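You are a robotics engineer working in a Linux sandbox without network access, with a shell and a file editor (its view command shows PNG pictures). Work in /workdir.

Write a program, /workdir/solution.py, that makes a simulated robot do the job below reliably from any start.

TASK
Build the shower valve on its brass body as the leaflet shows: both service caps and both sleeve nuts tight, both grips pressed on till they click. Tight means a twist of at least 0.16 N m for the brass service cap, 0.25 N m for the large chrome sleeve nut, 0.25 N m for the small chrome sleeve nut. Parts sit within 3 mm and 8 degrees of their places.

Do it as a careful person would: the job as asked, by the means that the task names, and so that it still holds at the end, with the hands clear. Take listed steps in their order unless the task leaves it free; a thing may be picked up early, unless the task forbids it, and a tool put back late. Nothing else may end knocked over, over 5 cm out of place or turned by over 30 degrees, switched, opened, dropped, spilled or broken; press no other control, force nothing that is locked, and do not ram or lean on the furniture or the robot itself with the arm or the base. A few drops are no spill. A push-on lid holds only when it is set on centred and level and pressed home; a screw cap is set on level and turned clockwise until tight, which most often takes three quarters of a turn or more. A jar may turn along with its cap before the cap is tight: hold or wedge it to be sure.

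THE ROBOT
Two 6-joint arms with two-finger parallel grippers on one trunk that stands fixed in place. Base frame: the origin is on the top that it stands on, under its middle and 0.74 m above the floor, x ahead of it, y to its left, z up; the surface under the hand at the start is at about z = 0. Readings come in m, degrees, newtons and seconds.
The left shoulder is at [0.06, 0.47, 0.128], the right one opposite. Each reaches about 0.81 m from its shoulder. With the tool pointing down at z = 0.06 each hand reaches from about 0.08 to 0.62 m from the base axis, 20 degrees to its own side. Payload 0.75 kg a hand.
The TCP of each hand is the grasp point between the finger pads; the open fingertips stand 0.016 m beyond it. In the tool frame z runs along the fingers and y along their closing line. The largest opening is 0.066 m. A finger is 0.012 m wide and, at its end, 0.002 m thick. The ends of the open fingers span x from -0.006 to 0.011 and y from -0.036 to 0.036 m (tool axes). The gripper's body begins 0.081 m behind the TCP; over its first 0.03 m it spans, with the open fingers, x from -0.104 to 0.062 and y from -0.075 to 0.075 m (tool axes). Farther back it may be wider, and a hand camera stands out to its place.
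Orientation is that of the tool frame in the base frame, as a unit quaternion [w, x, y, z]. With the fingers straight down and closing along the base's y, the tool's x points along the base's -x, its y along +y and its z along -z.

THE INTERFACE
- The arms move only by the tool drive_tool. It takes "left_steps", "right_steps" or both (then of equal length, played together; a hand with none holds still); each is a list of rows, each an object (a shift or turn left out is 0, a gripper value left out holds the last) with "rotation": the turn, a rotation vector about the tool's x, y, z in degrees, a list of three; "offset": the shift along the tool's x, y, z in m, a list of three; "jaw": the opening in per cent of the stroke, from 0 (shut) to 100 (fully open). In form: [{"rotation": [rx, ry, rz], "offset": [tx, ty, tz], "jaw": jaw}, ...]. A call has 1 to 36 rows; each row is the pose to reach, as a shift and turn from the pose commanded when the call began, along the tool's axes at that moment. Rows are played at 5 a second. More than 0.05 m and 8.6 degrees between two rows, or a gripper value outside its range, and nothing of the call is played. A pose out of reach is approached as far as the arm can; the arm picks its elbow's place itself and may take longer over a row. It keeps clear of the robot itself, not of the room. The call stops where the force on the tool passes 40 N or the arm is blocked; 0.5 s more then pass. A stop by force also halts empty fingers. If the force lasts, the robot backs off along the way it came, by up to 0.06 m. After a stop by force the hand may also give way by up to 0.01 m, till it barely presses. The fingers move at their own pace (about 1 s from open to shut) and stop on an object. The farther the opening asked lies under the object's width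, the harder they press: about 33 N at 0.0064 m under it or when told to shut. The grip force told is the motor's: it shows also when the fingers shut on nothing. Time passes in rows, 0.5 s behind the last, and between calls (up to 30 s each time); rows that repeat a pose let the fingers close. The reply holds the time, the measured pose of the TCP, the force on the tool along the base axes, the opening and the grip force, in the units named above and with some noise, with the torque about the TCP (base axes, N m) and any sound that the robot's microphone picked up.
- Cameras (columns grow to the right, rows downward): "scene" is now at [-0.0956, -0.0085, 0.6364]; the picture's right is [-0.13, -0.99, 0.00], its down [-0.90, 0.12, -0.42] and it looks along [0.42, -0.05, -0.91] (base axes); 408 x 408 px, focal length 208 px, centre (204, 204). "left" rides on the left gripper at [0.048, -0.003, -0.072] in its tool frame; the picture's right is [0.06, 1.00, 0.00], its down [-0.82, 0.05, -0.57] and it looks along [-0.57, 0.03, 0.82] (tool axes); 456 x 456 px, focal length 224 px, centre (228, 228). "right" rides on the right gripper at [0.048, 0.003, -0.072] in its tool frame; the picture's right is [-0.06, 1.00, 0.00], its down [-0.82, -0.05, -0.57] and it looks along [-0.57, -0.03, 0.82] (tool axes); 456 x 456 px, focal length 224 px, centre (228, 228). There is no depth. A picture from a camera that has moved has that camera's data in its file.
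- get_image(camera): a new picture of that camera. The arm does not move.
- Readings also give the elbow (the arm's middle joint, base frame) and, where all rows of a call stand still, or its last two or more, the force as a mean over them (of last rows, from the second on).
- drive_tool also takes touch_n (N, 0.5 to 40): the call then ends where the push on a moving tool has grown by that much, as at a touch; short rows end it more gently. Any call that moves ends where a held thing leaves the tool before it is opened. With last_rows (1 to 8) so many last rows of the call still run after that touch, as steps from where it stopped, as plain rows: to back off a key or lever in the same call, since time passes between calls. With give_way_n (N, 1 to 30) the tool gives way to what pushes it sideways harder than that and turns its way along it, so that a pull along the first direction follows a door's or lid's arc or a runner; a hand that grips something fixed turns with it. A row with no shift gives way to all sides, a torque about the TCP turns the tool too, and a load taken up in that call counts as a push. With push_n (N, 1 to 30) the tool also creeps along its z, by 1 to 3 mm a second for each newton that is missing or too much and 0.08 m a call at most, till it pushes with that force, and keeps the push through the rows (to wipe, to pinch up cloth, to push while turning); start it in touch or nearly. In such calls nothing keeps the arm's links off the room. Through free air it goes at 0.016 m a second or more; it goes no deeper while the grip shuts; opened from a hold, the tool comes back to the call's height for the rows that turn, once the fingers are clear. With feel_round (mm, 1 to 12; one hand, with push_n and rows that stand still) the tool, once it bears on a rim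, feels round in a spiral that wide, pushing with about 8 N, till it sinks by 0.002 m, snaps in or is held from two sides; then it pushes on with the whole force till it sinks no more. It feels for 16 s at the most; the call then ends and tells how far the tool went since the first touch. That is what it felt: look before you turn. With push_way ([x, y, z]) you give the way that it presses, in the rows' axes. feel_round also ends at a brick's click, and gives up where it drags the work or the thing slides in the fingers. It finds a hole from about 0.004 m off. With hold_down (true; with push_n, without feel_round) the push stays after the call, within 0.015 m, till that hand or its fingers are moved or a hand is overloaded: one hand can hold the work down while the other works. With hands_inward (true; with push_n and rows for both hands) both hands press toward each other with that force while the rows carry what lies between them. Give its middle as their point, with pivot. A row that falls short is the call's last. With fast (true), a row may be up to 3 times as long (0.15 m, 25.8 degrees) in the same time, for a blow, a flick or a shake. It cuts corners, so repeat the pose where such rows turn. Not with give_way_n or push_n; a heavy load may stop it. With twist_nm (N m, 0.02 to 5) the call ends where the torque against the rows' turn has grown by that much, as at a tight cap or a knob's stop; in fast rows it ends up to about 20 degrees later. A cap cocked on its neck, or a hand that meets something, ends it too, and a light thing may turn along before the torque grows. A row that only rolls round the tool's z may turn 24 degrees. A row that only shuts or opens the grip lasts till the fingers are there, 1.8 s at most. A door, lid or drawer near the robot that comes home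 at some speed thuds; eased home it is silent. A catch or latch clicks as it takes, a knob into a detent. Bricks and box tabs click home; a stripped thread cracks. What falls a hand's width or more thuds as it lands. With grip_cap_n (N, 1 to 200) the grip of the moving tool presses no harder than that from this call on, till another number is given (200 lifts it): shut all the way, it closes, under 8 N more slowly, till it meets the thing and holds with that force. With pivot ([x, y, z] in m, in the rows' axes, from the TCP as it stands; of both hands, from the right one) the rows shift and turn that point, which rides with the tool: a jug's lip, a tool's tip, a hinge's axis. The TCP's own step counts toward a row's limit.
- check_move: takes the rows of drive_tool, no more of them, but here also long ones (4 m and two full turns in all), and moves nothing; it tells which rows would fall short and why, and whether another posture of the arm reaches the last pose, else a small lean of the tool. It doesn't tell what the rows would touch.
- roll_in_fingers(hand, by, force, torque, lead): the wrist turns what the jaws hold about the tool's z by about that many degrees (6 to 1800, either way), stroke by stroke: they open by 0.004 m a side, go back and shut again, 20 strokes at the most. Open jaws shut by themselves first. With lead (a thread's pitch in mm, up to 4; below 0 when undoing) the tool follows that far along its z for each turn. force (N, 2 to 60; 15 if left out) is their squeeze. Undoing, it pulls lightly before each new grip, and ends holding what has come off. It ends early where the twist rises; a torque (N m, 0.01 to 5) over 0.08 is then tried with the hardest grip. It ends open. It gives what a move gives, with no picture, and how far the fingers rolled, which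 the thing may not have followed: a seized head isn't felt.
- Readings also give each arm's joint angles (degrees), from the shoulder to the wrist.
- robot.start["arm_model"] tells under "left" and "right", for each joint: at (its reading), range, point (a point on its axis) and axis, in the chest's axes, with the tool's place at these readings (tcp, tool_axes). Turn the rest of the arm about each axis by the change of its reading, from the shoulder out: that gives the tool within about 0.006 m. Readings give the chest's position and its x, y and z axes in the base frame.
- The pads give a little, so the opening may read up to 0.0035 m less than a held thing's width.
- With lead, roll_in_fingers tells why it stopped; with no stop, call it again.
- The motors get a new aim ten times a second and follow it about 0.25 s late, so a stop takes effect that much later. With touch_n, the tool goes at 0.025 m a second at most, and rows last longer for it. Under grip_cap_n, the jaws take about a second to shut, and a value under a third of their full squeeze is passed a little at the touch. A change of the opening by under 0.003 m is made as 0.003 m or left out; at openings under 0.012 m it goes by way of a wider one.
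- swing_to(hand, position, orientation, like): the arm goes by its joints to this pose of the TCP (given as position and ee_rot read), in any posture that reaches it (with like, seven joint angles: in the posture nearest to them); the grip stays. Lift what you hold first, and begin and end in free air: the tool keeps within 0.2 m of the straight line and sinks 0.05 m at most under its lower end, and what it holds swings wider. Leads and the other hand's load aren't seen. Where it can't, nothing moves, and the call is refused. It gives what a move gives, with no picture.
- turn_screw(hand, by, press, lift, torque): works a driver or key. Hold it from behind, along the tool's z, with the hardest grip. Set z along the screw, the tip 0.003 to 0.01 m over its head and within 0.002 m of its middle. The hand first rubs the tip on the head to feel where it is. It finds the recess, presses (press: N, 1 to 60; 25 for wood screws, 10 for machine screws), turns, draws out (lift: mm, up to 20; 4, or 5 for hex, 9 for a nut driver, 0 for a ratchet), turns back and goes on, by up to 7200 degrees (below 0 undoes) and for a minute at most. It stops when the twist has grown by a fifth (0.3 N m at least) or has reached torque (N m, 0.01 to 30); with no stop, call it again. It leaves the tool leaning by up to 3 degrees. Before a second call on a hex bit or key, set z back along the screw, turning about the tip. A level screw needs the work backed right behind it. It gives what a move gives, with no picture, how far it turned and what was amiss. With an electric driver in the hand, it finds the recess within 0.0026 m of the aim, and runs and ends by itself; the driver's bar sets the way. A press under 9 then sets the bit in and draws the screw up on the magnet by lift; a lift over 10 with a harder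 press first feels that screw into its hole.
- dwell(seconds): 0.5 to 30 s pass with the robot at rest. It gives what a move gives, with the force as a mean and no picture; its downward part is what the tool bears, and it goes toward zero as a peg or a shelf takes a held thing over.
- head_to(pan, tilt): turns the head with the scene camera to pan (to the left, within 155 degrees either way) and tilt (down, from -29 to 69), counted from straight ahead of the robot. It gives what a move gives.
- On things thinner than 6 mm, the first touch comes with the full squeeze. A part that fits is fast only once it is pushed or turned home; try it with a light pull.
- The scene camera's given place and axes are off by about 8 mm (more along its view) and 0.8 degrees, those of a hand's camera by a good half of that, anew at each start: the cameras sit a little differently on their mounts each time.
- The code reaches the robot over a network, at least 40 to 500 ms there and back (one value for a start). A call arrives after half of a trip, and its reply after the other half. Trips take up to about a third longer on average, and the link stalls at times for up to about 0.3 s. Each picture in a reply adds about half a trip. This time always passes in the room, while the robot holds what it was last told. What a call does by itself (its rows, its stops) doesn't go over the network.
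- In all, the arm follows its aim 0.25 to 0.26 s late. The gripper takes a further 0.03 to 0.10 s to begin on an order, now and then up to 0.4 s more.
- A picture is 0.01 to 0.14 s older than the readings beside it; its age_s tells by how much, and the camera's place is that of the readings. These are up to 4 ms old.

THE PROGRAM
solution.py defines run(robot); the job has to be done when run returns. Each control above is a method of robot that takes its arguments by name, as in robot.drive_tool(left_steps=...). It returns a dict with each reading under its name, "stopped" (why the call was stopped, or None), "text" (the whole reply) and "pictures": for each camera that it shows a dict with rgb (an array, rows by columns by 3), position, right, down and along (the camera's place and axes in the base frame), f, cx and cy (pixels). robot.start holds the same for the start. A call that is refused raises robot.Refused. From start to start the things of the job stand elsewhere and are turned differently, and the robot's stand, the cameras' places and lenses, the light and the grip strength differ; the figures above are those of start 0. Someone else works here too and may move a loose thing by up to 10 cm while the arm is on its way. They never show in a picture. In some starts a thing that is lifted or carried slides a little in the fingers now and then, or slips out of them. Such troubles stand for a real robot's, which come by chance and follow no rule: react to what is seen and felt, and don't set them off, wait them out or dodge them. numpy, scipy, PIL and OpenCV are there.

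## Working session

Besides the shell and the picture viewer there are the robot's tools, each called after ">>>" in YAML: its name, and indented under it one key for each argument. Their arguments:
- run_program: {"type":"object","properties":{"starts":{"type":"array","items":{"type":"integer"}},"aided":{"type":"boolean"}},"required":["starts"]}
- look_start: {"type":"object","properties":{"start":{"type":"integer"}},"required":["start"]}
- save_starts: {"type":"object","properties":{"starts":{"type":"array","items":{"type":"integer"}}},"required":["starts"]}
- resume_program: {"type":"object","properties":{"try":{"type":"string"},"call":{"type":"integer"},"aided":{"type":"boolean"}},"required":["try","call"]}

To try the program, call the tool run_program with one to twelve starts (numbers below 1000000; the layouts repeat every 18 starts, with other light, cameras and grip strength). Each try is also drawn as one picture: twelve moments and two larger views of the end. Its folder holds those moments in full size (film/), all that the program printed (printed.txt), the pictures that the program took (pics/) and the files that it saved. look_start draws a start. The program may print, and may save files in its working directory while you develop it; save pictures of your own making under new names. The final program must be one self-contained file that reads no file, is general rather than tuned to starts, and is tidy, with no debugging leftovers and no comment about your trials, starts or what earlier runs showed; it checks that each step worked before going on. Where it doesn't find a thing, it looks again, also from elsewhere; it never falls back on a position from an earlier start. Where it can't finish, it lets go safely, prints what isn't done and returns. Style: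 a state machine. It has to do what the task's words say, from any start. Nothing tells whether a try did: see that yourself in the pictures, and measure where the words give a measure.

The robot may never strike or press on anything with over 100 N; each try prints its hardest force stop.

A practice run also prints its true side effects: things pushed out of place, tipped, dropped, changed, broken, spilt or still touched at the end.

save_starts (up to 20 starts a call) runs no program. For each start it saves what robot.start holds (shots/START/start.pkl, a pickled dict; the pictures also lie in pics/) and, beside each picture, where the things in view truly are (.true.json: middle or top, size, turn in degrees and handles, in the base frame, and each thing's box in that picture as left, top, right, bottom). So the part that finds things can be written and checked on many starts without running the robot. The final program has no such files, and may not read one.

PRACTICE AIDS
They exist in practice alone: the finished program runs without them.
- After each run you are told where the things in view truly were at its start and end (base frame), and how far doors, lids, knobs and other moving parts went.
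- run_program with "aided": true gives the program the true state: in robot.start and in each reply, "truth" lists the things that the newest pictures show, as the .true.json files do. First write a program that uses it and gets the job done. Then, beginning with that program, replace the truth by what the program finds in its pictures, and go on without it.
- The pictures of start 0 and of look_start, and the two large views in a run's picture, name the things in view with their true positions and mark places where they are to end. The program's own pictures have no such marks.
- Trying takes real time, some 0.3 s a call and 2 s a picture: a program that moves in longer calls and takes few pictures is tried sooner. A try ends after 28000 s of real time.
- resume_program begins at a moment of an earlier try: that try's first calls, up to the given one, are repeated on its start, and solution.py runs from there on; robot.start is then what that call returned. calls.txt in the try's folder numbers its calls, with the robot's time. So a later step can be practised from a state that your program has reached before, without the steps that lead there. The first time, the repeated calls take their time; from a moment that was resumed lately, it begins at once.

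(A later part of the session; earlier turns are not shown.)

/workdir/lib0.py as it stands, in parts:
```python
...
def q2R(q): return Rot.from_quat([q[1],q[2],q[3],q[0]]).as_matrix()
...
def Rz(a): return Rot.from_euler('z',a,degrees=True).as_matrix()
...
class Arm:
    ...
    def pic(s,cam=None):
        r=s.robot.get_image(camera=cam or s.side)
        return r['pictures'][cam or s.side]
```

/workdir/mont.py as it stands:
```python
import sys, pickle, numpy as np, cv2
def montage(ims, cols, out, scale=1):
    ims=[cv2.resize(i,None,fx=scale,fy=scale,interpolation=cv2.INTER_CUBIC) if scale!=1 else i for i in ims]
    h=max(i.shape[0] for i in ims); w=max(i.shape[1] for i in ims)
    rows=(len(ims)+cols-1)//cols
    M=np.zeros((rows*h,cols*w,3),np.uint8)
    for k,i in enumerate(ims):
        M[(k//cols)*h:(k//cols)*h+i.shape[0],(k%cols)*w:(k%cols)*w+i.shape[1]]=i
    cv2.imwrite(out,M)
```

```bash
cd /workdir; ls runs/005_start0; python3 - <<'E'
import json,numpy as np
np.set_printoptions(precision=4,suppress=True,linewidth=200)
from scipy.optimize import least_squares
from scipy.spatial.transform import Rotation as Rot
A=dict(nr=(418,92),fr=(650,984),c1=(569,122),c2=(799,100),c3=(808,214),c4=(590,236),h1=(1397,44),h2=(1642,21),h3=(1613,143),h4=(1380,164),s1=(915,656),s2=(1256,632),cold=(660,365),th=(1163,305),hot=(1655,283),flow=(1124,872))
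B=dict(nr=(352,189),nl=(1661,79),fr=(601,925),c1=(492,213),c2=(707,197),c3=(722,289),c4=(517,307),h1=(1273,152),h2=(1507,132),h3=(1483,234),h4=(1263,250),s1=(840,660),s2=(1163,642),cold=(560,490),th=(1020,480),hot=(1483,432),flow=(1023,908))
def ray(n,u,v):
    c=json.load(open(f'runs/004_start0/pics/{n}_right.json'))
    d=np.array(c['along'])+(u-228)/c['f']*np.array(c['right'])+(v-228)/c['f']*np.array(c['down'])
    return np.array(c['position']),d/np.linalg.norm(d)
def tri(rs):
    A=sum(np.eye(3)-np.outer(d,d) for o,d in rs); b=sum((np.eye(3)-np.outer(d,d))@o for o,d in rs); return np.linalg.solve(A,b)
for k in B:
    r2=ray('039',B[k][0]/4,B[k][1]/4+60)
    s=f'{k} plane {r2[0]+r2[1]*(0.012-r2[0][2])/r2[1][2]}'
    if k in A:
        r1=ray('037',A[k][0]/4,A[k][1]/4); s+=f' tri {tri([r1,r2])}'
    print(s)
E
python3 -c "
from mont import *
log=pickle.load(open('runs/005_start1/log.pkl','rb'))
ims=[e['pic']['rgb'][...,::-1] for e in log if e['tag'] in('body','jaw') and e['side']=='left']
montage(ims,5,'v/a.png',0.75)
"
```

```text
calls.txt
film
film.png
log.pkl
pics
printed.txt
solution.py
nr plane [ 0.2176 -0.0924  0.012 ] tri [ 0.2194 -0.1031 -0.0074]
nl plane [0.2139 0.1233 0.012 ]
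fr plane [ 0.4089 -0.0988  0.012 ] tri [ 0.4024 -0.0966  0.0172]
c1 plane [ 0.2225 -0.0697  0.012 ] tri [ 0.2249 -0.0777 -0.0071]
c2 plane [ 0.2221 -0.0322  0.012 ] tri [ 0.2244 -0.0364 -0.0079]
c3 plane [ 0.2369 -0.0322  0.012 ] tri [ 0.2405 -0.0364 -0.0063]
c4 plane [ 0.2379 -0.0702  0.012 ] tri [ 0.2413 -0.0772 -0.0043]
h1 plane [0.2207 0.0632 0.012 ] tri [ 0.2229  0.07   -0.0121]
h2 plane [0.2199 0.1011 0.012 ] tri [ 0.2222  0.113  -0.013 ]
h3 plane [0.2353 0.1019 0.012 ] tri [ 0.2388  0.1114 -0.0084]
h4 plane [0.2357 0.0641 0.012 ] tri [ 0.2394  0.0698 -0.0089]
s1 plane [ 0.3189 -0.0192  0.012 ] tri [ 0.3189 -0.0203  0.0113]
s2 plane [0.3178 0.0552 0.012 ] tri [0.3184 0.0542 0.0102]
cold plane [ 0.2736 -0.0724  0.012 ] tri [ 0.2596 -0.0567  0.0461]
th plane [0.2766 0.022  0.012 ] tri [0.2566 0.0166 0.0574]
hot plane [0.2714 0.1129 0.012 ] tri [0.2584 0.0917 0.0435]
flow plane [0.4078 0.0246 0.012 ] tri [0.3423 0.0169 0.066 ]
```

View /workdir/v/a.png

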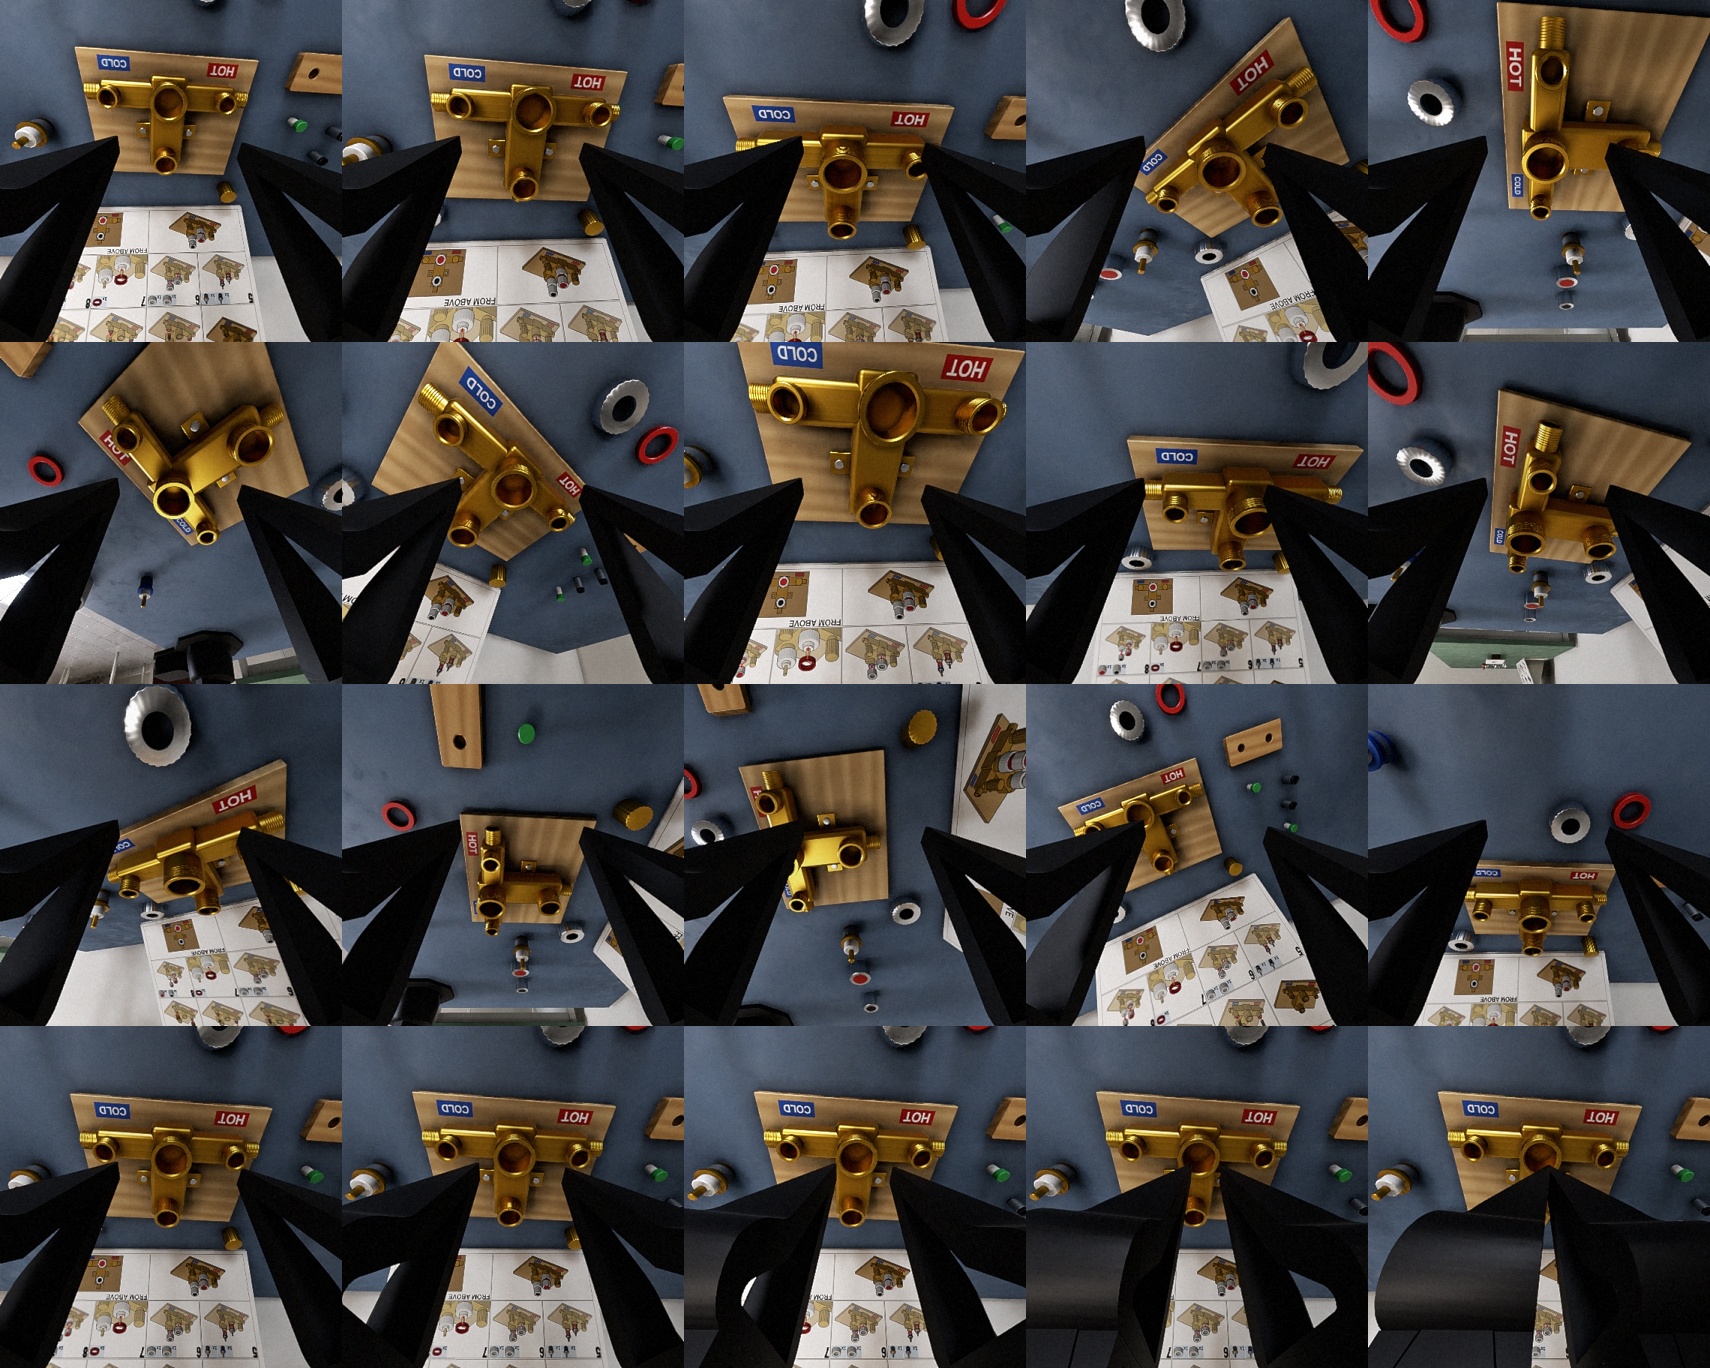

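```bash
cd /workdir; cat > ba.py <<'E'
import numpy as np, cv2, pickle, sys
from scipy.spatial.transform import Rotation as Rot
from scipy.optimize import least_squares
from scipy.ndimage import map_coordinates
from lib0 import *
class Cam:
    def __init__(s,R,p,f,c): s.R=R; s.p=p; s.f=f; s.c=c
    @staticmethod
    def of(pic):
        R=np.stack([pic['right'],pic['down'],pic['along']],1); u,_,v=np.linalg.svd(R)
        return Cam(u@v,np.array(pic['position']),pic['f'],np.array([pic['cx'],pic['cy']])-0.5)
    def proj(s,P):
        Q=(P-s.p)@s.R; return s.c+s.f*Q[...,:2]/np.maximum(Q[...,2:],1e-4)
    def moved(s,x): return Cam(Rot.from_rotvec(x[3:]).as_matrix()@s.R,s.p+x[:3],s.f,s.c)
    def inframe(s,o,yaw): R=Rz(yaw); return Cam(R.T@s.R,R.T@(s.p-o),s.f,s.c)
def rect(x0,x1,y0,y1,z,kind,step,m=0.002):
    out=[]
    for a,b,n in (((x0,y0),(x0,y1),(-1,0)),((x1,y0),(x1,y1),(1,0)),((x0,y0),(x1,y0),(0,-1)),((x0,y1),(x1,y1),(0,1))):
        N=step[abs(n[1])]
        t=np.linspace(0.04 if kind==0 else 0.15,0.96 if kind==0 else 0.85,N)[:,None]
        P=np.array([*a,z])*(1-t)+np.array([*b,z])*t
        out.append(np.c_[P,np.tile([*n,0],(N,1)),np.full(N,kind)])
    return np.vstack(out)
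def model(m,campos):
    x0,x1,w,h,l0,l1,k0,k1,hl,inset=m
    B=rect(x0,x1,-w,w,h,0,(50,44))
    side=((campos-B[:,:3])*B[:,3:6]).sum(1)>0
    B[side,2]=inset; B[side,6]=3
    return np.vstack([B,rect(l0,l1,k0,k1,hl,1,(12,6)),rect(l0,l1,-k1,-k0,hl,2,(12,6))])
def search(rgb,cam,E,rng):
    P=E[:,:3]; T=np.cross([0,0,1],E[:,3:6]); kind=E[:,6].astype(int)
    u=cam.proj(P); t=cam.proj(P+1e-4*T)-u; t/=np.linalg.norm(t,axis=1,keepdims=True)+1e-12
    n=np.c_[t[:,1],-t[:,0]]; n*=np.sign(((cam.proj(P+1e-4*E[:,3:6])-u)*n).sum(1))[:,None]
    s=np.arange(-rng-3,rng+3.01,0.5)
    prof=0
    for k in (-1,0,1):
        X=u[:,None]+s[None,:,None]*n[:,None]+k*t[:,None]
        prof=prof+cv2.remap(rgb,X[...,0].astype(np.float32),X[...,1].astype(np.float32),cv2.INTER_LINEAR)/3
    ch=np.array([[1,0,-1],[1,-1,0],[-1,0,1],[1,0,-1]],float)[kind]
    v=(prof*ch[:,None]).sum(2)
    g=(v[:,4:-8]+v[:,5:-7]-v[:,7:-5]-v[:,8:-4])
    a=prof[:,2:-10]+3; b=prof[:,10:-2]+3
    def wood(c): return (c[...,0]>1.25*c[...,2])&(c[...,0]<3.3*c[...,2])&(c[...,0]<1.7*c[...,1])&(c[...,0]>40)
    def mat(c): return (c[...,2]>1.03*c[...,0])&(c[...,2]>25)
    ok=np.where((kind%3==0)[:,None],wood(a)&mat(b),np.where((kind==1)[:,None],a[...,0]>2*a[...,1],a[...,2]>1.3*a[...,0])&wood(b))
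    peak=np.zeros_like(ok); peak[:,1:-1]=(g[:,1:-1]>=g[:,:-2])&(g[:,1:-1]>g[:,2:])
    sc=np.where(ok&peak,g,0); i=np.clip(sc.argmax(1),1,g.shape[1]-2); r=np.arange(len(P))
    d=s[6+i]+0.25*(g[r,i-1]-g[r,i+1])/np.minimum(g[r,i-1]-2*g[r,i]+g[r,i+1],-1e-6)
    m=u+d[:,None]*n
    good=(sc[r,i]>20)&(m>3).all(1)&(m<rgb.shape[0]-4).all(1)&(((P-cam.p)@cam.R[:,2])>0.03)
    return good,m,n
def fit(rgb,cam,m,ranges=(25,15,8,4,2.5)):
    c0=cam
    for rng in ranges:
        E=model(m,cam.p); good,M,n=search(rgb,cam,E,rng)
        E,M,n=E[good],M[good],n[good]
        f=lambda x:np.r_[((cam.moved(x).proj(E[:,:3])-M)*n).sum(1),x[:3]*20*min(1,rng/8),x[3:]*10*min(1,rng/8)]
        x=least_squares(f,np.zeros(6),loss='cauchy',f_scale=max(0.3,rng/8),x_scale=0.01).x
        cam=cam.moved(x)
    res=((cam.proj(E[:,:3])-M)*n).sum(1)
    return cam,good,M,n,res
def coarse(rgb,cam,m):
    c=rgb+3
    warm=((c[...,0]>1.25*c[...,2])&(c[...,0]<1.9*c[...,1])&(c[...,0]>40)).astype(np.float32)-((c[...,2]>1.03*c[...,0])&(c[...,2]>25))
    xs=np.arange(0.05,0.65,0.002); ys=np.arange(-0.3,0.3,0.002)
    G=np.stack(np.meshgrid(xs,ys,[0.012],indexing='ij'),-1)[:,:,0]
    u=cam.proj(G).astype(np.float32); top=cv2.remap(warm,u[...,0],u[...,1],cv2.INTER_LINEAR)
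    best=None
    for yaw in range(-20,21,2):
        g=np.stack(np.meshgrid(np.arange(-40,96)*0.002,np.arange(-76,77)*0.002,[0],indexing='ij'),-1)[:,:,0]@Rz(yaw)
        ins=lambda e:(g[...,0]>m[0]-e)&(g[...,0]<m[1]+e)&(abs(g[...,1])<m[2]+e)
        T=(2.0*ins(0)-ins(0.015)).astype(np.float32)
        S=cv2.matchTemplate(top,T,cv2.TM_CCORR); i,j=np.unravel_index(S.argmax(),S.shape)
        if best is None or S[i,j]>best[0]: best=(S[i,j],np.array([xs[i+40],ys[j+76],0]),yaw)
    return best[1:]
M0=np.array([-0.04,0.15,0.11,0.012,-0.035,-0.0195,0.048,0.087,0.012,0.001])
def draw(rgb,cam,m,M=None):
    im=cv2.resize(rgb[...,::-1].astype(np.uint8),None,fx=2,fy=2)
    for u in cam.proj(model(m,cam.p)[:,:3]): cv2.circle(im,tuple(np.clip(u*2+0.5,-99,2000).round().astype(int).tolist()),1,(0,255,0),-1)
    if M is not None:
        for u in M: cv2.circle(im,tuple((u*2+0.5).round().astype(int).tolist()),1,(255,0,255),-1)
    return im
if __name__=='__main__':
    from mont import montage
    V=[]
    for st in (0,1,2):
        log=pickle.load(open(f'runs/005_start{st}/log.pkl','rb'))
        o,yaw=coarse(log[0]['pic']['rgb'].astype(np.float32),Cam.of(log[0]['pic']),M0); print(st,o,yaw)
        for e in log[1:]:
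            e['rgb']=e['pic']['rgb'].astype(np.float32); e['st']=st
            c=Cam.of(e['pic']); o2,y2=coarse(e['rgb'],c,M0)
            e['cam'],*_=fit(e['rgb'],c.inframe(o2,y2),M0); V.append(e)
    m=M0.copy(); intr=np.zeros(4)
    B=[e for e in V if e['tag']=='body']
    for it in range(4):
        H=np.zeros((13,13)); g=np.zeros(13); tot=[]
        for e in B:
            e['cam'].f=224.1+intr[0]; e['cam'].c=227.5+intr[1:3]
            cam,good,M,n,res=fit(e['rgb'],e['cam'],m,(4,2.5)); e['cam']=cam; e['M']=M; e['n']=len(M); e['rms']=np.median(abs(res))
            def f(x):
                c=cam.moved(x[:6]); c.f=c.f+x[16]*1e3; c.c=c.c+x[17:19]*1e3
                return ((c.proj(model(m+x[6:16],cam.p)[good,:3])-M)*n).sum(1)
            r=f(np.zeros(19)); J=np.stack([(f(np.eye(19)[k]*1e-6)-r)/1e-6 for k in range(19)],1)
            w=1/(1+(r/0.3)**2)*(e['rms']<0.5); A=J.T@(J*w[:,None]); b=J.T@(r*w); Ai=np.linalg.inv(A[:6,:6]+np.eye(6))
            H+=A[6:,6:]-A[6:,:6]@Ai@A[:6,6:]; g+=b[6:]-A[6:,:6]@Ai@b[:6]; tot.append(e['rms'])
        for k in (0,2,3): H[k,k]+=1e14
        dx=-np.linalg.solve(H,g); m+=dx[:10]; intr[:3]+=dx[10:]*1e3
        print(m,intr,np.median(tot),np.max(tot))
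    for e in V:
        e['cam'],good,e['M'],n,res=fit(e['rgb'],e['cam'],m,(4,2.5,2)); e['rms']=np.median(abs(res)); e['n']=len(res)
    print([(e['n'],round(e['rms'],2)) for e in B])
    pickle.dump([dict(e,cam=e['cam'].__dict__,rgb=None) for e in V],open('ba.pkl','wb'))
    montage([draw(e['rgb'],e['cam'],m,e['M'])[:600] for e in B[2:40:7]],2,'v/a.png')
E
time python3 ba.py | sed 's/np.float64//g'
```

```text
0 [ 0.25 -0.01  0.  ] -2
1 [0.288 0.05  0.   ] 2
2 [ 0.242 -0.002  0.   ] -2
[-0.04    0.1419  0.11    0.012  -0.0344 -0.0193  0.048   0.0862  0.0126  0.0019] [ 2.0382 -0.4243  1.4289  0.    ] 0.1412057046699691 0.4123733043789332
[-0.04    0.1385  0.11    0.012  -0.0341 -0.0191  0.048   0.0859  0.013   0.0024] [ 1.4917 -0.2085  0.4462  0.    ] 0.12044025656971453 0.24003696211034872
[-0.04    0.1373  0.11    0.012  -0.034  -0.019   0.048   0.0859  0.013   0.0025] [-0.6104 -0.0306 -0.8321  0.    ] 0.11024419908612115 0.16922090437821824
[-0.04    0.1371  0.11    0.012  -0.034  -0.019   0.048   0.0859  0.0131  0.0025] [-0.9846 -0.0168 -0.9025  0.    ] 0.07802894583710286 0.18525208122599537
[(197, (0.06)), (213, (0.09)), (195, (0.07)), (147, (0.07)), (128, (0.07)), (50, (0.08)), (170, (0.07)), (55, (0.06)), (189, (0.11)), (95, (0.06)), (171, (0.08)), (95, (0.06)), (57, (0.06)), (165, (0.09)), (146, (0.09)), (216, (0.08)), (232, (0.06)), (212, (0.07)), (183, (0.05)), (159, (0.05)), (177, (0.07)), (130, (0.06)), (141, (0.04)), (59, (0.05)), (190, (0.11)), (146, (0.07)), (183, (0.08)), (192, (0.05)), (123, (0.09)), (211, (0.06)), (143, (0.07)), (213, (0.06)), (232, (0.1)), (206, (0.1)), (197, (0.1)), (172, (0.1)), (179, (0.1)), (147, (0.07)), (203, (0.08)), (156, (0.06)), (186, (0.08)), (171, (0.08)), (61, (0.09)), (161, (0.08)), (119, (0.07)), (219, (0.12)), (189, (0.1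)), (207, (0.12)), (204, (0.11)), (197, (0.11)), (146, (0.08)), (155, (0.1)), (183, (0.11)), (132, (0.13)), (114, (0.11)), (111, (0.06)), (173, (0.12)), (167, (0.11)), (130, (0.12)), (190, (0.1)), (149, (0.12)), (170, (0.12)), (137, (0.11)), (165, (0.13)), (81, (0.09)), (86, (0.09)), (72, (0.09)), (61, (0.07)), (34, (0.09)), (6, (0.0)), (67, (0.12)), (9, (0.07)), (94, (0.13)), (32, (0.09)), (78, (0.1)), (7, (0.03)), (14, (0.05)), (65, (0.08)), (70, (0.18)), (94, (0.09)), (222, (0.06)), (208, (0.08)), (189, (0.07)), (156, (0.06)), (177, (0.09)), (122, (0.05)), (158, (0.04)), (56, (0.04)), (179, (0.09)), (149, (0.07)), (143, (0.06)), (176, (0.05)), (117, (0.09)), (214, (0.05)), (165, (0.05)), (208, (0.06))]
real	0m21.773s
user	0m20.541s
sys	0m1.348s
```

View /workdir/v/a.png

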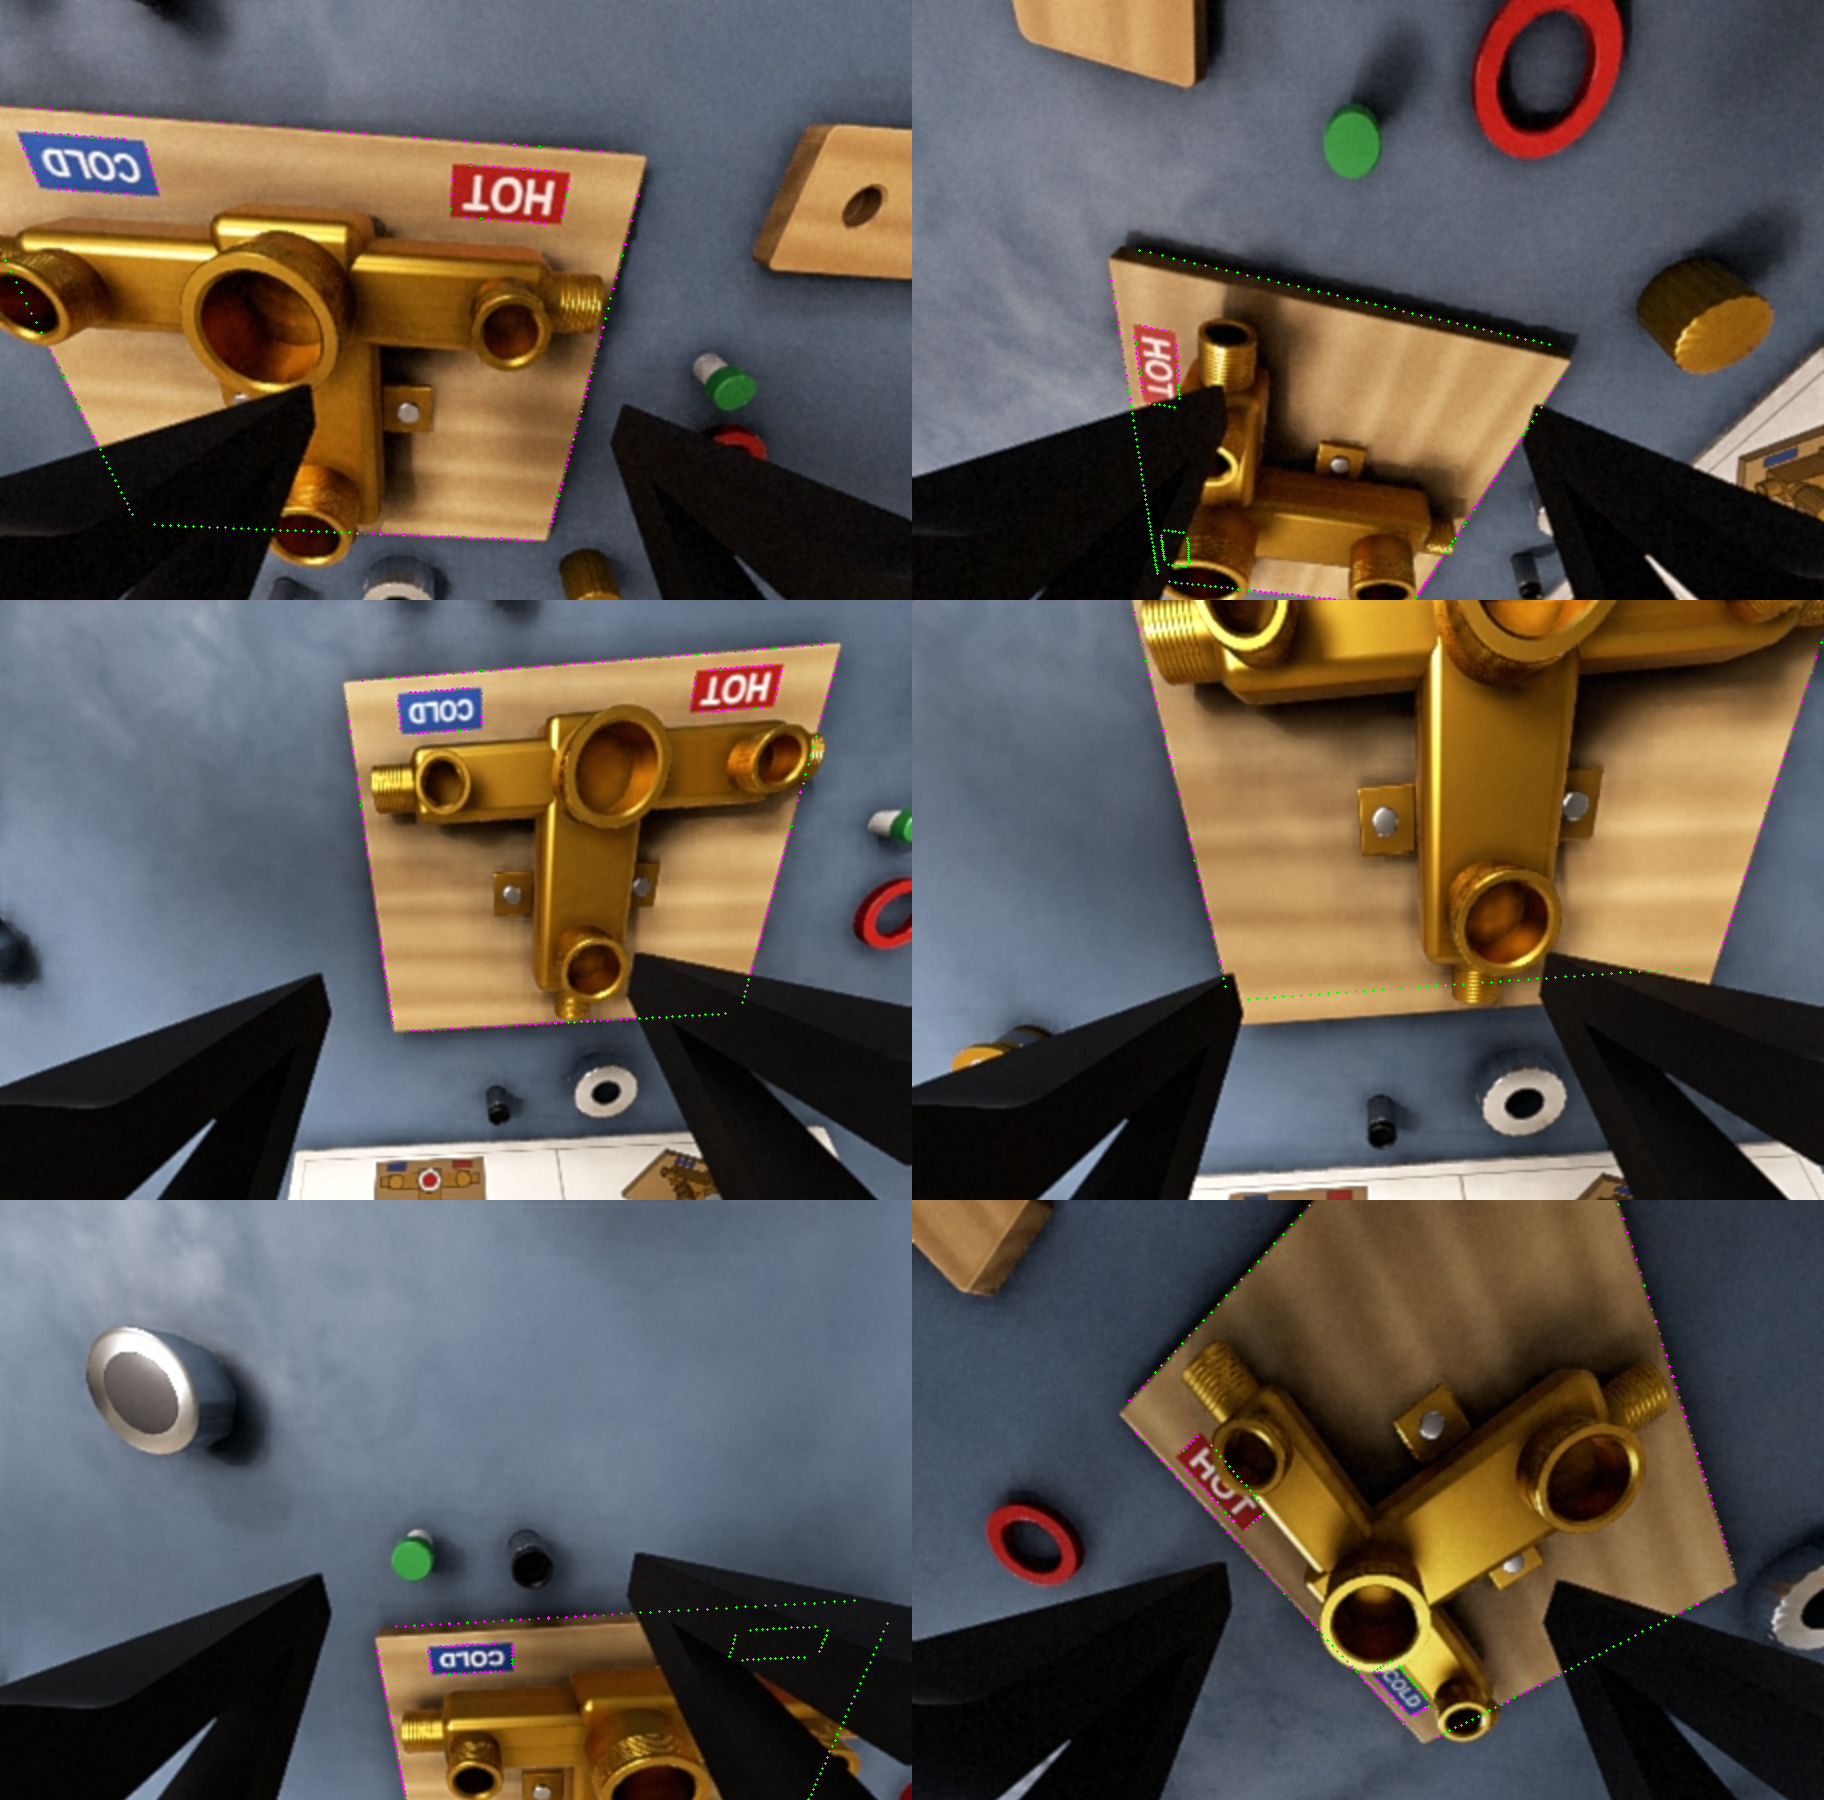

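```bash
cd /workdir; python3 - <<'E'
from ba import *
from mont import montage
ims=[]
for s in range(18):
    d=pickle.load(open(f'shots/{s}/start.pkl','rb')); line=f'{s:2d} '
    for cn in ('scene','left','right'):
        p=d['pictures'][cn]; c=Cam.of(p); rgb=p['rgb'].astype(np.float32)
        G=np.stack(np.meshgrid(np.arange(0.1,0.5,0.01),np.arange(-0.4,0.4,0.01),[0]),-1).reshape(-1,3)
        u=c.proj(G); u=u[((u>0)&(u<rgb.shape[0]-1)).all(1)].round().astype(int); col=rgb[u[:,1],u[:,0]]
        col=col[(col.sum(1)>100)&(col[:,2]>0.9*col[:,0])]
        med=np.median(col,0); lr=np.log(col[:,0]/col[:,2]); lg=np.log(col[:,1]/col[:,2])
        line+=f'{cn[0]} {med.astype(int)} r/b {np.exp(np.percentile(lr,[5,50,95])).round(2)} g/b {np.exp(np.median(lg)):.2f} | '
        if cn=='left': ims.append(p['rgb'][...,::-1])
    print(line)
montage(ims,6,'v/a.png',0.66)
E
```

```text
 0 s [ 87  96 110] r/b [0.76 0.79 0.86] g/b 0.88 | l [75 82 94] r/b [0.76 0.8  0.84] g/b 0.87 | r [104 117 135] r/b [0.73 0.77 0.83] g/b 0.87 | 
 1 s [63 76 93] r/b [0.63 0.67 0.82] g/b 0.81 | l [51 60 74] r/b [0.64 0.69 0.76] g/b 0.82 | r [63 73 88] r/b [0.67 0.71 0.79] g/b 0.83 | 
 2 s [100 111 122] r/b [0.79 0.83 0.88] g/b 0.91 | l [ 92  98 104] r/b [0.86 0.89 0.92] g/b 0.94 | r [100 109 119] r/b [0.81 0.84 0.88] g/b 0.92 | 
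 3 s [ 79  96 112] r/b [0.68 0.7  0.81] g/b 0.85 | l [ 70  86 100] r/b [0.68 0.71 0.79] g/b 0.86 | r [ 84  97 112] r/b [0.71 0.75 0.8 ] g/b 0.87 | 
 4 s [68 80 95] r/b [0.68 0.72 0.78] g/b 0.84 | l [61 71 84] r/b [0.69 0.72 0.79] g/b 0.84 | r [70 81 95] r/b [0.71 0.75 0.79] g/b 0.86 | 
 5 s [52 64 83] r/b [0.57 0.62 1.02] g/b 0.77 | l [53 69 90] r/b [0.56 0.59 0.96] g/b 0.77 | r [54 68 87] r/b [0.57 0.62 1.  ] g/b 0.78 | 
 6 s [60 72 81] r/b [0.71 0.75 0.8 ] g/b 0.89 | l [54 65 73] r/b [0.71 0.75 0.79] g/b 0.90 | r [61 72 81] r/b [0.72 0.75 0.79] g/b 0.89 | 
 7 s [57 69 82] r/b [0.66 0.71 0.8 ] g/b 0.85 | l [51 61 72] r/b [0.67 0.7  0.75] g/b 0.85 | r [68 76 86] r/b [0.75 0.79 0.82] g/b 0.88 | 
 8 s [ 77  90 114] r/b [0.64 0.67 0.71] g/b 0.79 | l [ 69  83 107] r/b [0.61 0.65 0.71] g/b 0.78 | r [ 87 102 133] r/b [0.61 0.65 0.71] g/b 0.77 | 
 9 s [ 85  95 106] r/b [0.78 0.81 0.88] g/b 0.90 | l [72 80 88] r/b [0.79 0.82 0.88] g/b 0.91 | r [ 97 117 136] r/b [0.67 0.7  0.8 ] g/b 0.86 | 
10 s [60 75 97] r/b [0.57 0.61 0.76] g/b 0.77 | l [53 67 84] r/b [0.59 0.64 0.68] g/b 0.80 | r [ 74  88 109] r/b [0.64 0.68 0.74] g/b 0.81 | 
11 s [ 87 101 116] r/b [0.73 0.76 0.8 ] g/b 0.88 | l [66 77 89] r/b [0.72 0.75 0.8 ] g/b 0.87 | r [ 73  91 106] r/b [0.65 0.69 0.72] g/b 0.85 | 
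12 s [76 84 96] r/b [0.75 0.78 0.85] g/b 0.87 | l [62 71 83] r/b [0.73 0.76 0.8 ] g/b 0.86 | r [ 97 108 125] r/b [0.73 0.78 0.83] g/b 0.87 | 
13 s [ 99 112 128] r/b [0.75 0.77 0.98] g/b 0.88 | l [ 91 107 125] r/b [0.7  0.73 0.99] g/b 0.85 | r [ 86  99 113] r/b [0.71 0.76 1.07] g/b 0.87 | 
14 s [71 80 88] r/b [0.78 0.81 0.87] g/b 0.91 | l [70 78 87] r/b [0.78 0.81 0.85] g/b 0.91 | r [70 81 92] r/b [0.72 0.77 0.83] g/b 0.88 | 
15 s [ 98 118 139] r/b [0.67 0.71 0.79] g/b 0.85 | l [75 87 99] r/b [0.74 0.77 0.81] g/b 0.88 | r [ 88  98 109] r/b [0.77 0.81 0.86] g/b 0.91 | 
16 s [ 89 102 113] r/b [0.76 0.79 0.86] g/b 0.90 | l [75 84 91] r/b [0.8  0.82 0.88] g/b 0.92 | r [ 91 101 109] r/b [0.79 0.83 0.88] g/b 0.92 | 
17 s [ 85  95 110] r/b [0.74 0.77 0.84] g/b 0.86 | l [ 80  90 106] r/b [0.73 0.76 0.81] g/b 0.85 | r [ 96 108 125] r/b [0.74 0.77 0.8 ] g/b 0.86 | 
```

View /workdir/v/a.png

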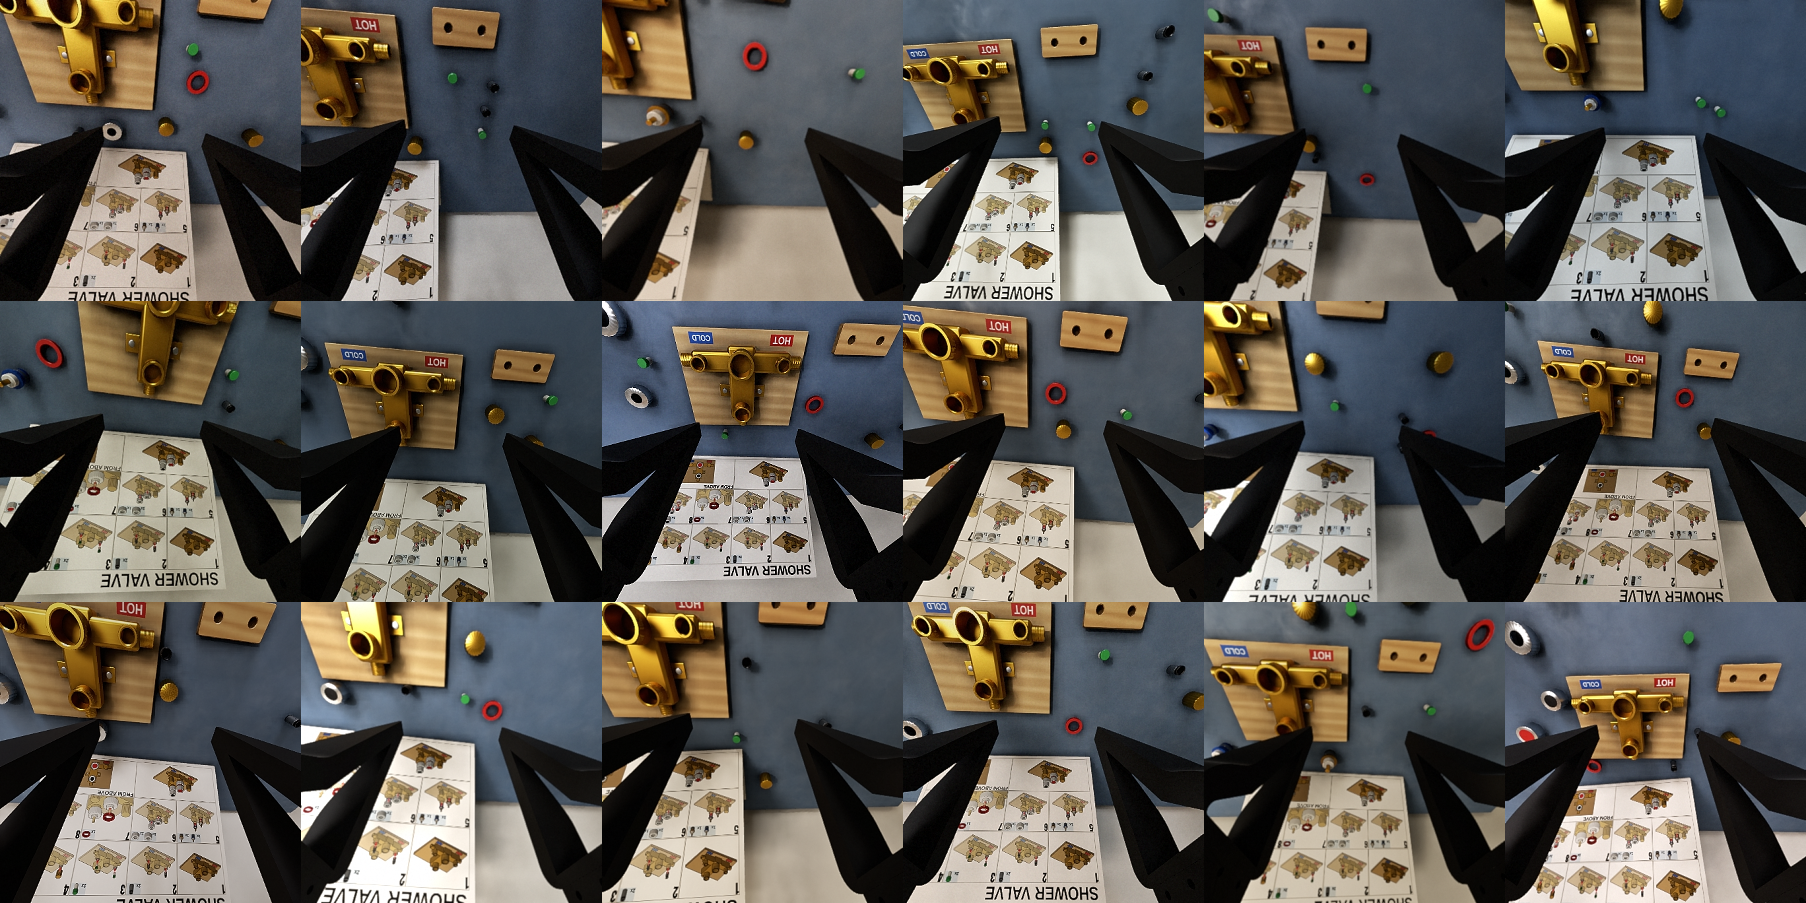

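```bash
cd /workdir; python3 - <<'E'
s=open('ba.py').read()
s=s.replace("M0=np.array([-0.04,0.15,0.11,0.012,-0.035,-0.0195,0.048,0.087,0.012,0.001])","""M0=np.array([-0.04,0.137,0.11,0.012,-0.034,-0.019,0.048,0.0859,0.0125,0.0015])
def balance(pic):
    rgb=pic['rgb'].astype(np.float32); c=rgb[::3,::3].reshape(-1,3)
    c=c[(c[:,2]>50)&(c[:,2]<200)&(c[:,0]<0.93*c[:,2])&(c[:,0]>0.5*c[:,2])]
    k=np.median(c/c[:,2:],0); pic['k']=k
    return rgb*(np.array([0.735,0.855,1])/k*(k[1]/0.855)).astype(np.float32)""")
s=s.replace("e['pic']['rgb'].astype(np.float32)","balance(e['pic'])").replace("log[0]['pic']['rgb'].astype(np.float32)","balance(log[0]['pic'])")
s=s.replace("c[...,2]>1.03*c[...,0]","c[...,2]>1.08*c[...,0]")
s=s.replace("for k in (0,2,3): H","for k in (0,2,3,10,11,12): H").replace("    print([(e['n'],round(e['rms'],2)) for e in B])","    print([e['n'] for e in B]); print(np.array([e['pic']['k'][0] for e in B]).round(2))")
open('ba.py','w').write(s)
E
python3 ba.py
cat > kin.py <<'E'
from ba import *
def rz(a): c,s=np.cos(a),np.sin(a); return np.array([[c,-s,0],[s,c,0],[0,0,1]])
def ry(a): c,s=np.cos(a),np.sin(a); return np.array([[c,0,s],[0,1,0],[-s,0,c]])
def fk(a,sh,full=False):
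    R1=rz(a[0]); R2=R1@ry(a[1]); el=sh+R2@[0.06,0,0.3]; R3=R2@ry(a[2]); w=el+R3[:,2]*0.3
    R4=R3@rz(a[3]); R5=R4@ry(a[4]); R=R5@rz(a[5]); p=w+R[:,2]*0.1997
    if full:
        ax=np.array([[0,0,1],R1[:,1],R1[:,1],R3[:,2],R4[:,1],R[:,2]]); pt=np.array([sh,sh,el,w,w,w])
        return p,R,ax,pt
    return p,R
def jac(a,sh):
    p,R,ax,pt=fk(a,sh,True); return np.vstack([np.cross(ax,p-pt).T,ax.T])
def ik(p,R,a,sh):
    a=a.copy()
    for _ in range(4):
        q,S=fk(a,sh); a+=np.linalg.solve(jac(a,sh),np.r_[p-q,Rot.from_matrix(R@S.T).as_rotvec()])
    return a
def angles(r,side):
    q=np.radians(r[side+'_joint angles']); s=1 if side=='right' else -1
    return np.array([s*q[0],q[1],q[3],s*q[4],q[5],s*q[6]])
SH={'left':np.array([0.06,0.47,0.128]),'right':np.array([0.06,-0.47,0.128])}
if __name__=='__main__':
    V=pickle.load(open('ba.pkl','rb'))
    for side in ('left','right'):
        D=[];M=[]
        for e in V:
            if e['side']!=side: continue
            a=angles(e['r'],side); p,R=fk(a,SH[side]); c=Cam.of(e['pic'])
            a2=ik(np.array(e['r'][side+'_position']),q2R(e['r'][side+'_ee_rot']),a,SH[side])
            D.append(np.r_[(p-e['r'][side+'_position'])*1000,np.degrees(a2-a)]); M.append(np.r_[R.T@(c.p-e['r'][side+'_position'])*1000,Rot.from_matrix(R.T@c.R).as_rotvec(degrees=True)])
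        print(side,np.mean(D,0),np.std(D,0)); print(np.mean(M,0),np.std(M,0))
E
python3 kin.py
```

```text
0 [0.27  0.006 0.   ] 2
1 [0.284 0.052 0.   ] -2
2 [0.258 0.006 0.   ] 2
[-0.04    0.137   0.11    0.012  -0.034  -0.019   0.048   0.0858  0.0129  0.0023] [ 0.  0. -0.  0.] 0.09204827609638626 0.16077039629272094
[-0.04    0.137   0.11    0.012  -0.0339 -0.0189  0.048   0.0858  0.0131  0.0026] [ 0.  0. -0.  0.] 0.08984952744728444 0.15409478522187137
[-0.04    0.137   0.11    0.012  -0.0339 -0.0189  0.048   0.0858  0.0131  0.0026] [ 0.  0. -0.  0.] 0.0933119111266298 0.1481115598509101
[-0.04    0.137   0.11    0.012  -0.0339 -0.0189  0.048   0.0858  0.0131  0.0027] [ 0.  0. -0.  0.] 0.08821856966214181 0.15116727319850398
[206, 217, 197, 147, 137, 90, 170, 104, 191, 98, 170, 94, 88, 170, 145, 220, 233, 212, 183, 159, 177, 131, 140, 94, 62, 144, 90, 191, 127, 211, 90, 213, 231, 205, 196, 171, 178, 147, 203, 155, 185, 164, 142, 151, 111, 219, 189, 198, 202, 197, 146, 150, 182, 121, 114, 83, 170, 168, 127, 186, 121, 170, 134, 151, 184, 204, 158, 133, 114, 78, 134, 92, 181, 86, 146, 109, 84, 154, 125, 200, 225, 212, 190, 157, 180, 124, 158, 81, 59, 152, 141, 180, 128, 216, 169, 209]
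[0.8  0.8  0.8  0.82 0.82 0.82 0.8  0.8  0.81 0.83 0.82 0.82 0.82 0.8  0.81 0.79 0.77 0.77 0.77 0.76 0.76 0.77 0.78 0.77 0.76 0.75 0.76 0.76 0.77 0.77 0.76 0.77 0.71 0.72 0.72 0.73 0.73 0.73 0.7
 0.71 0.72 0.72 0.72 0.71 0.71 0.7  0.71 0.71 0.71 0.71 0.71 0.71 0.71 0.71 0.73 0.7  0.7  0.7  0.7  0.71 0.71 0.72 0.71 0.71 0.88 0.88 0.88 0.89 0.9  0.9  0.88 0.88 0.88 0.9  0.9  0.9  0.9  0.88
 0.88 0.88 0.84 0.84 0.84 0.83 0.84 0.84 0.86 0.83 0.83 0.83 0.83 0.83 0.84 0.85 0.84 0.84]
left [ 0.1259 -0.3742 -0.1385 -0.0102 -0.1009  0.1348  0.0444 -0.05   -0.0611] [0.3014 0.1928 0.2995 0.038  0.0481 0.0728 0.056  0.0714 0.0624]
[ 48.3109  -3.3277 -70.4758 -28.1067 -26.5167  83.5932] [0.5727 0.5068 0.2198 0.0591 0.0539 0.056 ]
right [ 0.1016  0.3244 -0.1693 -0.0004 -0.1065  0.1379 -0.0196 -0.0674  0.0555] [0.2584 0.2284 0.3212 0.0332 0.0555 0.086  0.0592 0.0755 0.0672]
[ 47.5179   2.5828 -72.4986 -26.8572 -28.6158  90.2672] [0.3306 0.2184 0.1822 0.0524 0.0544 0.0531]
```

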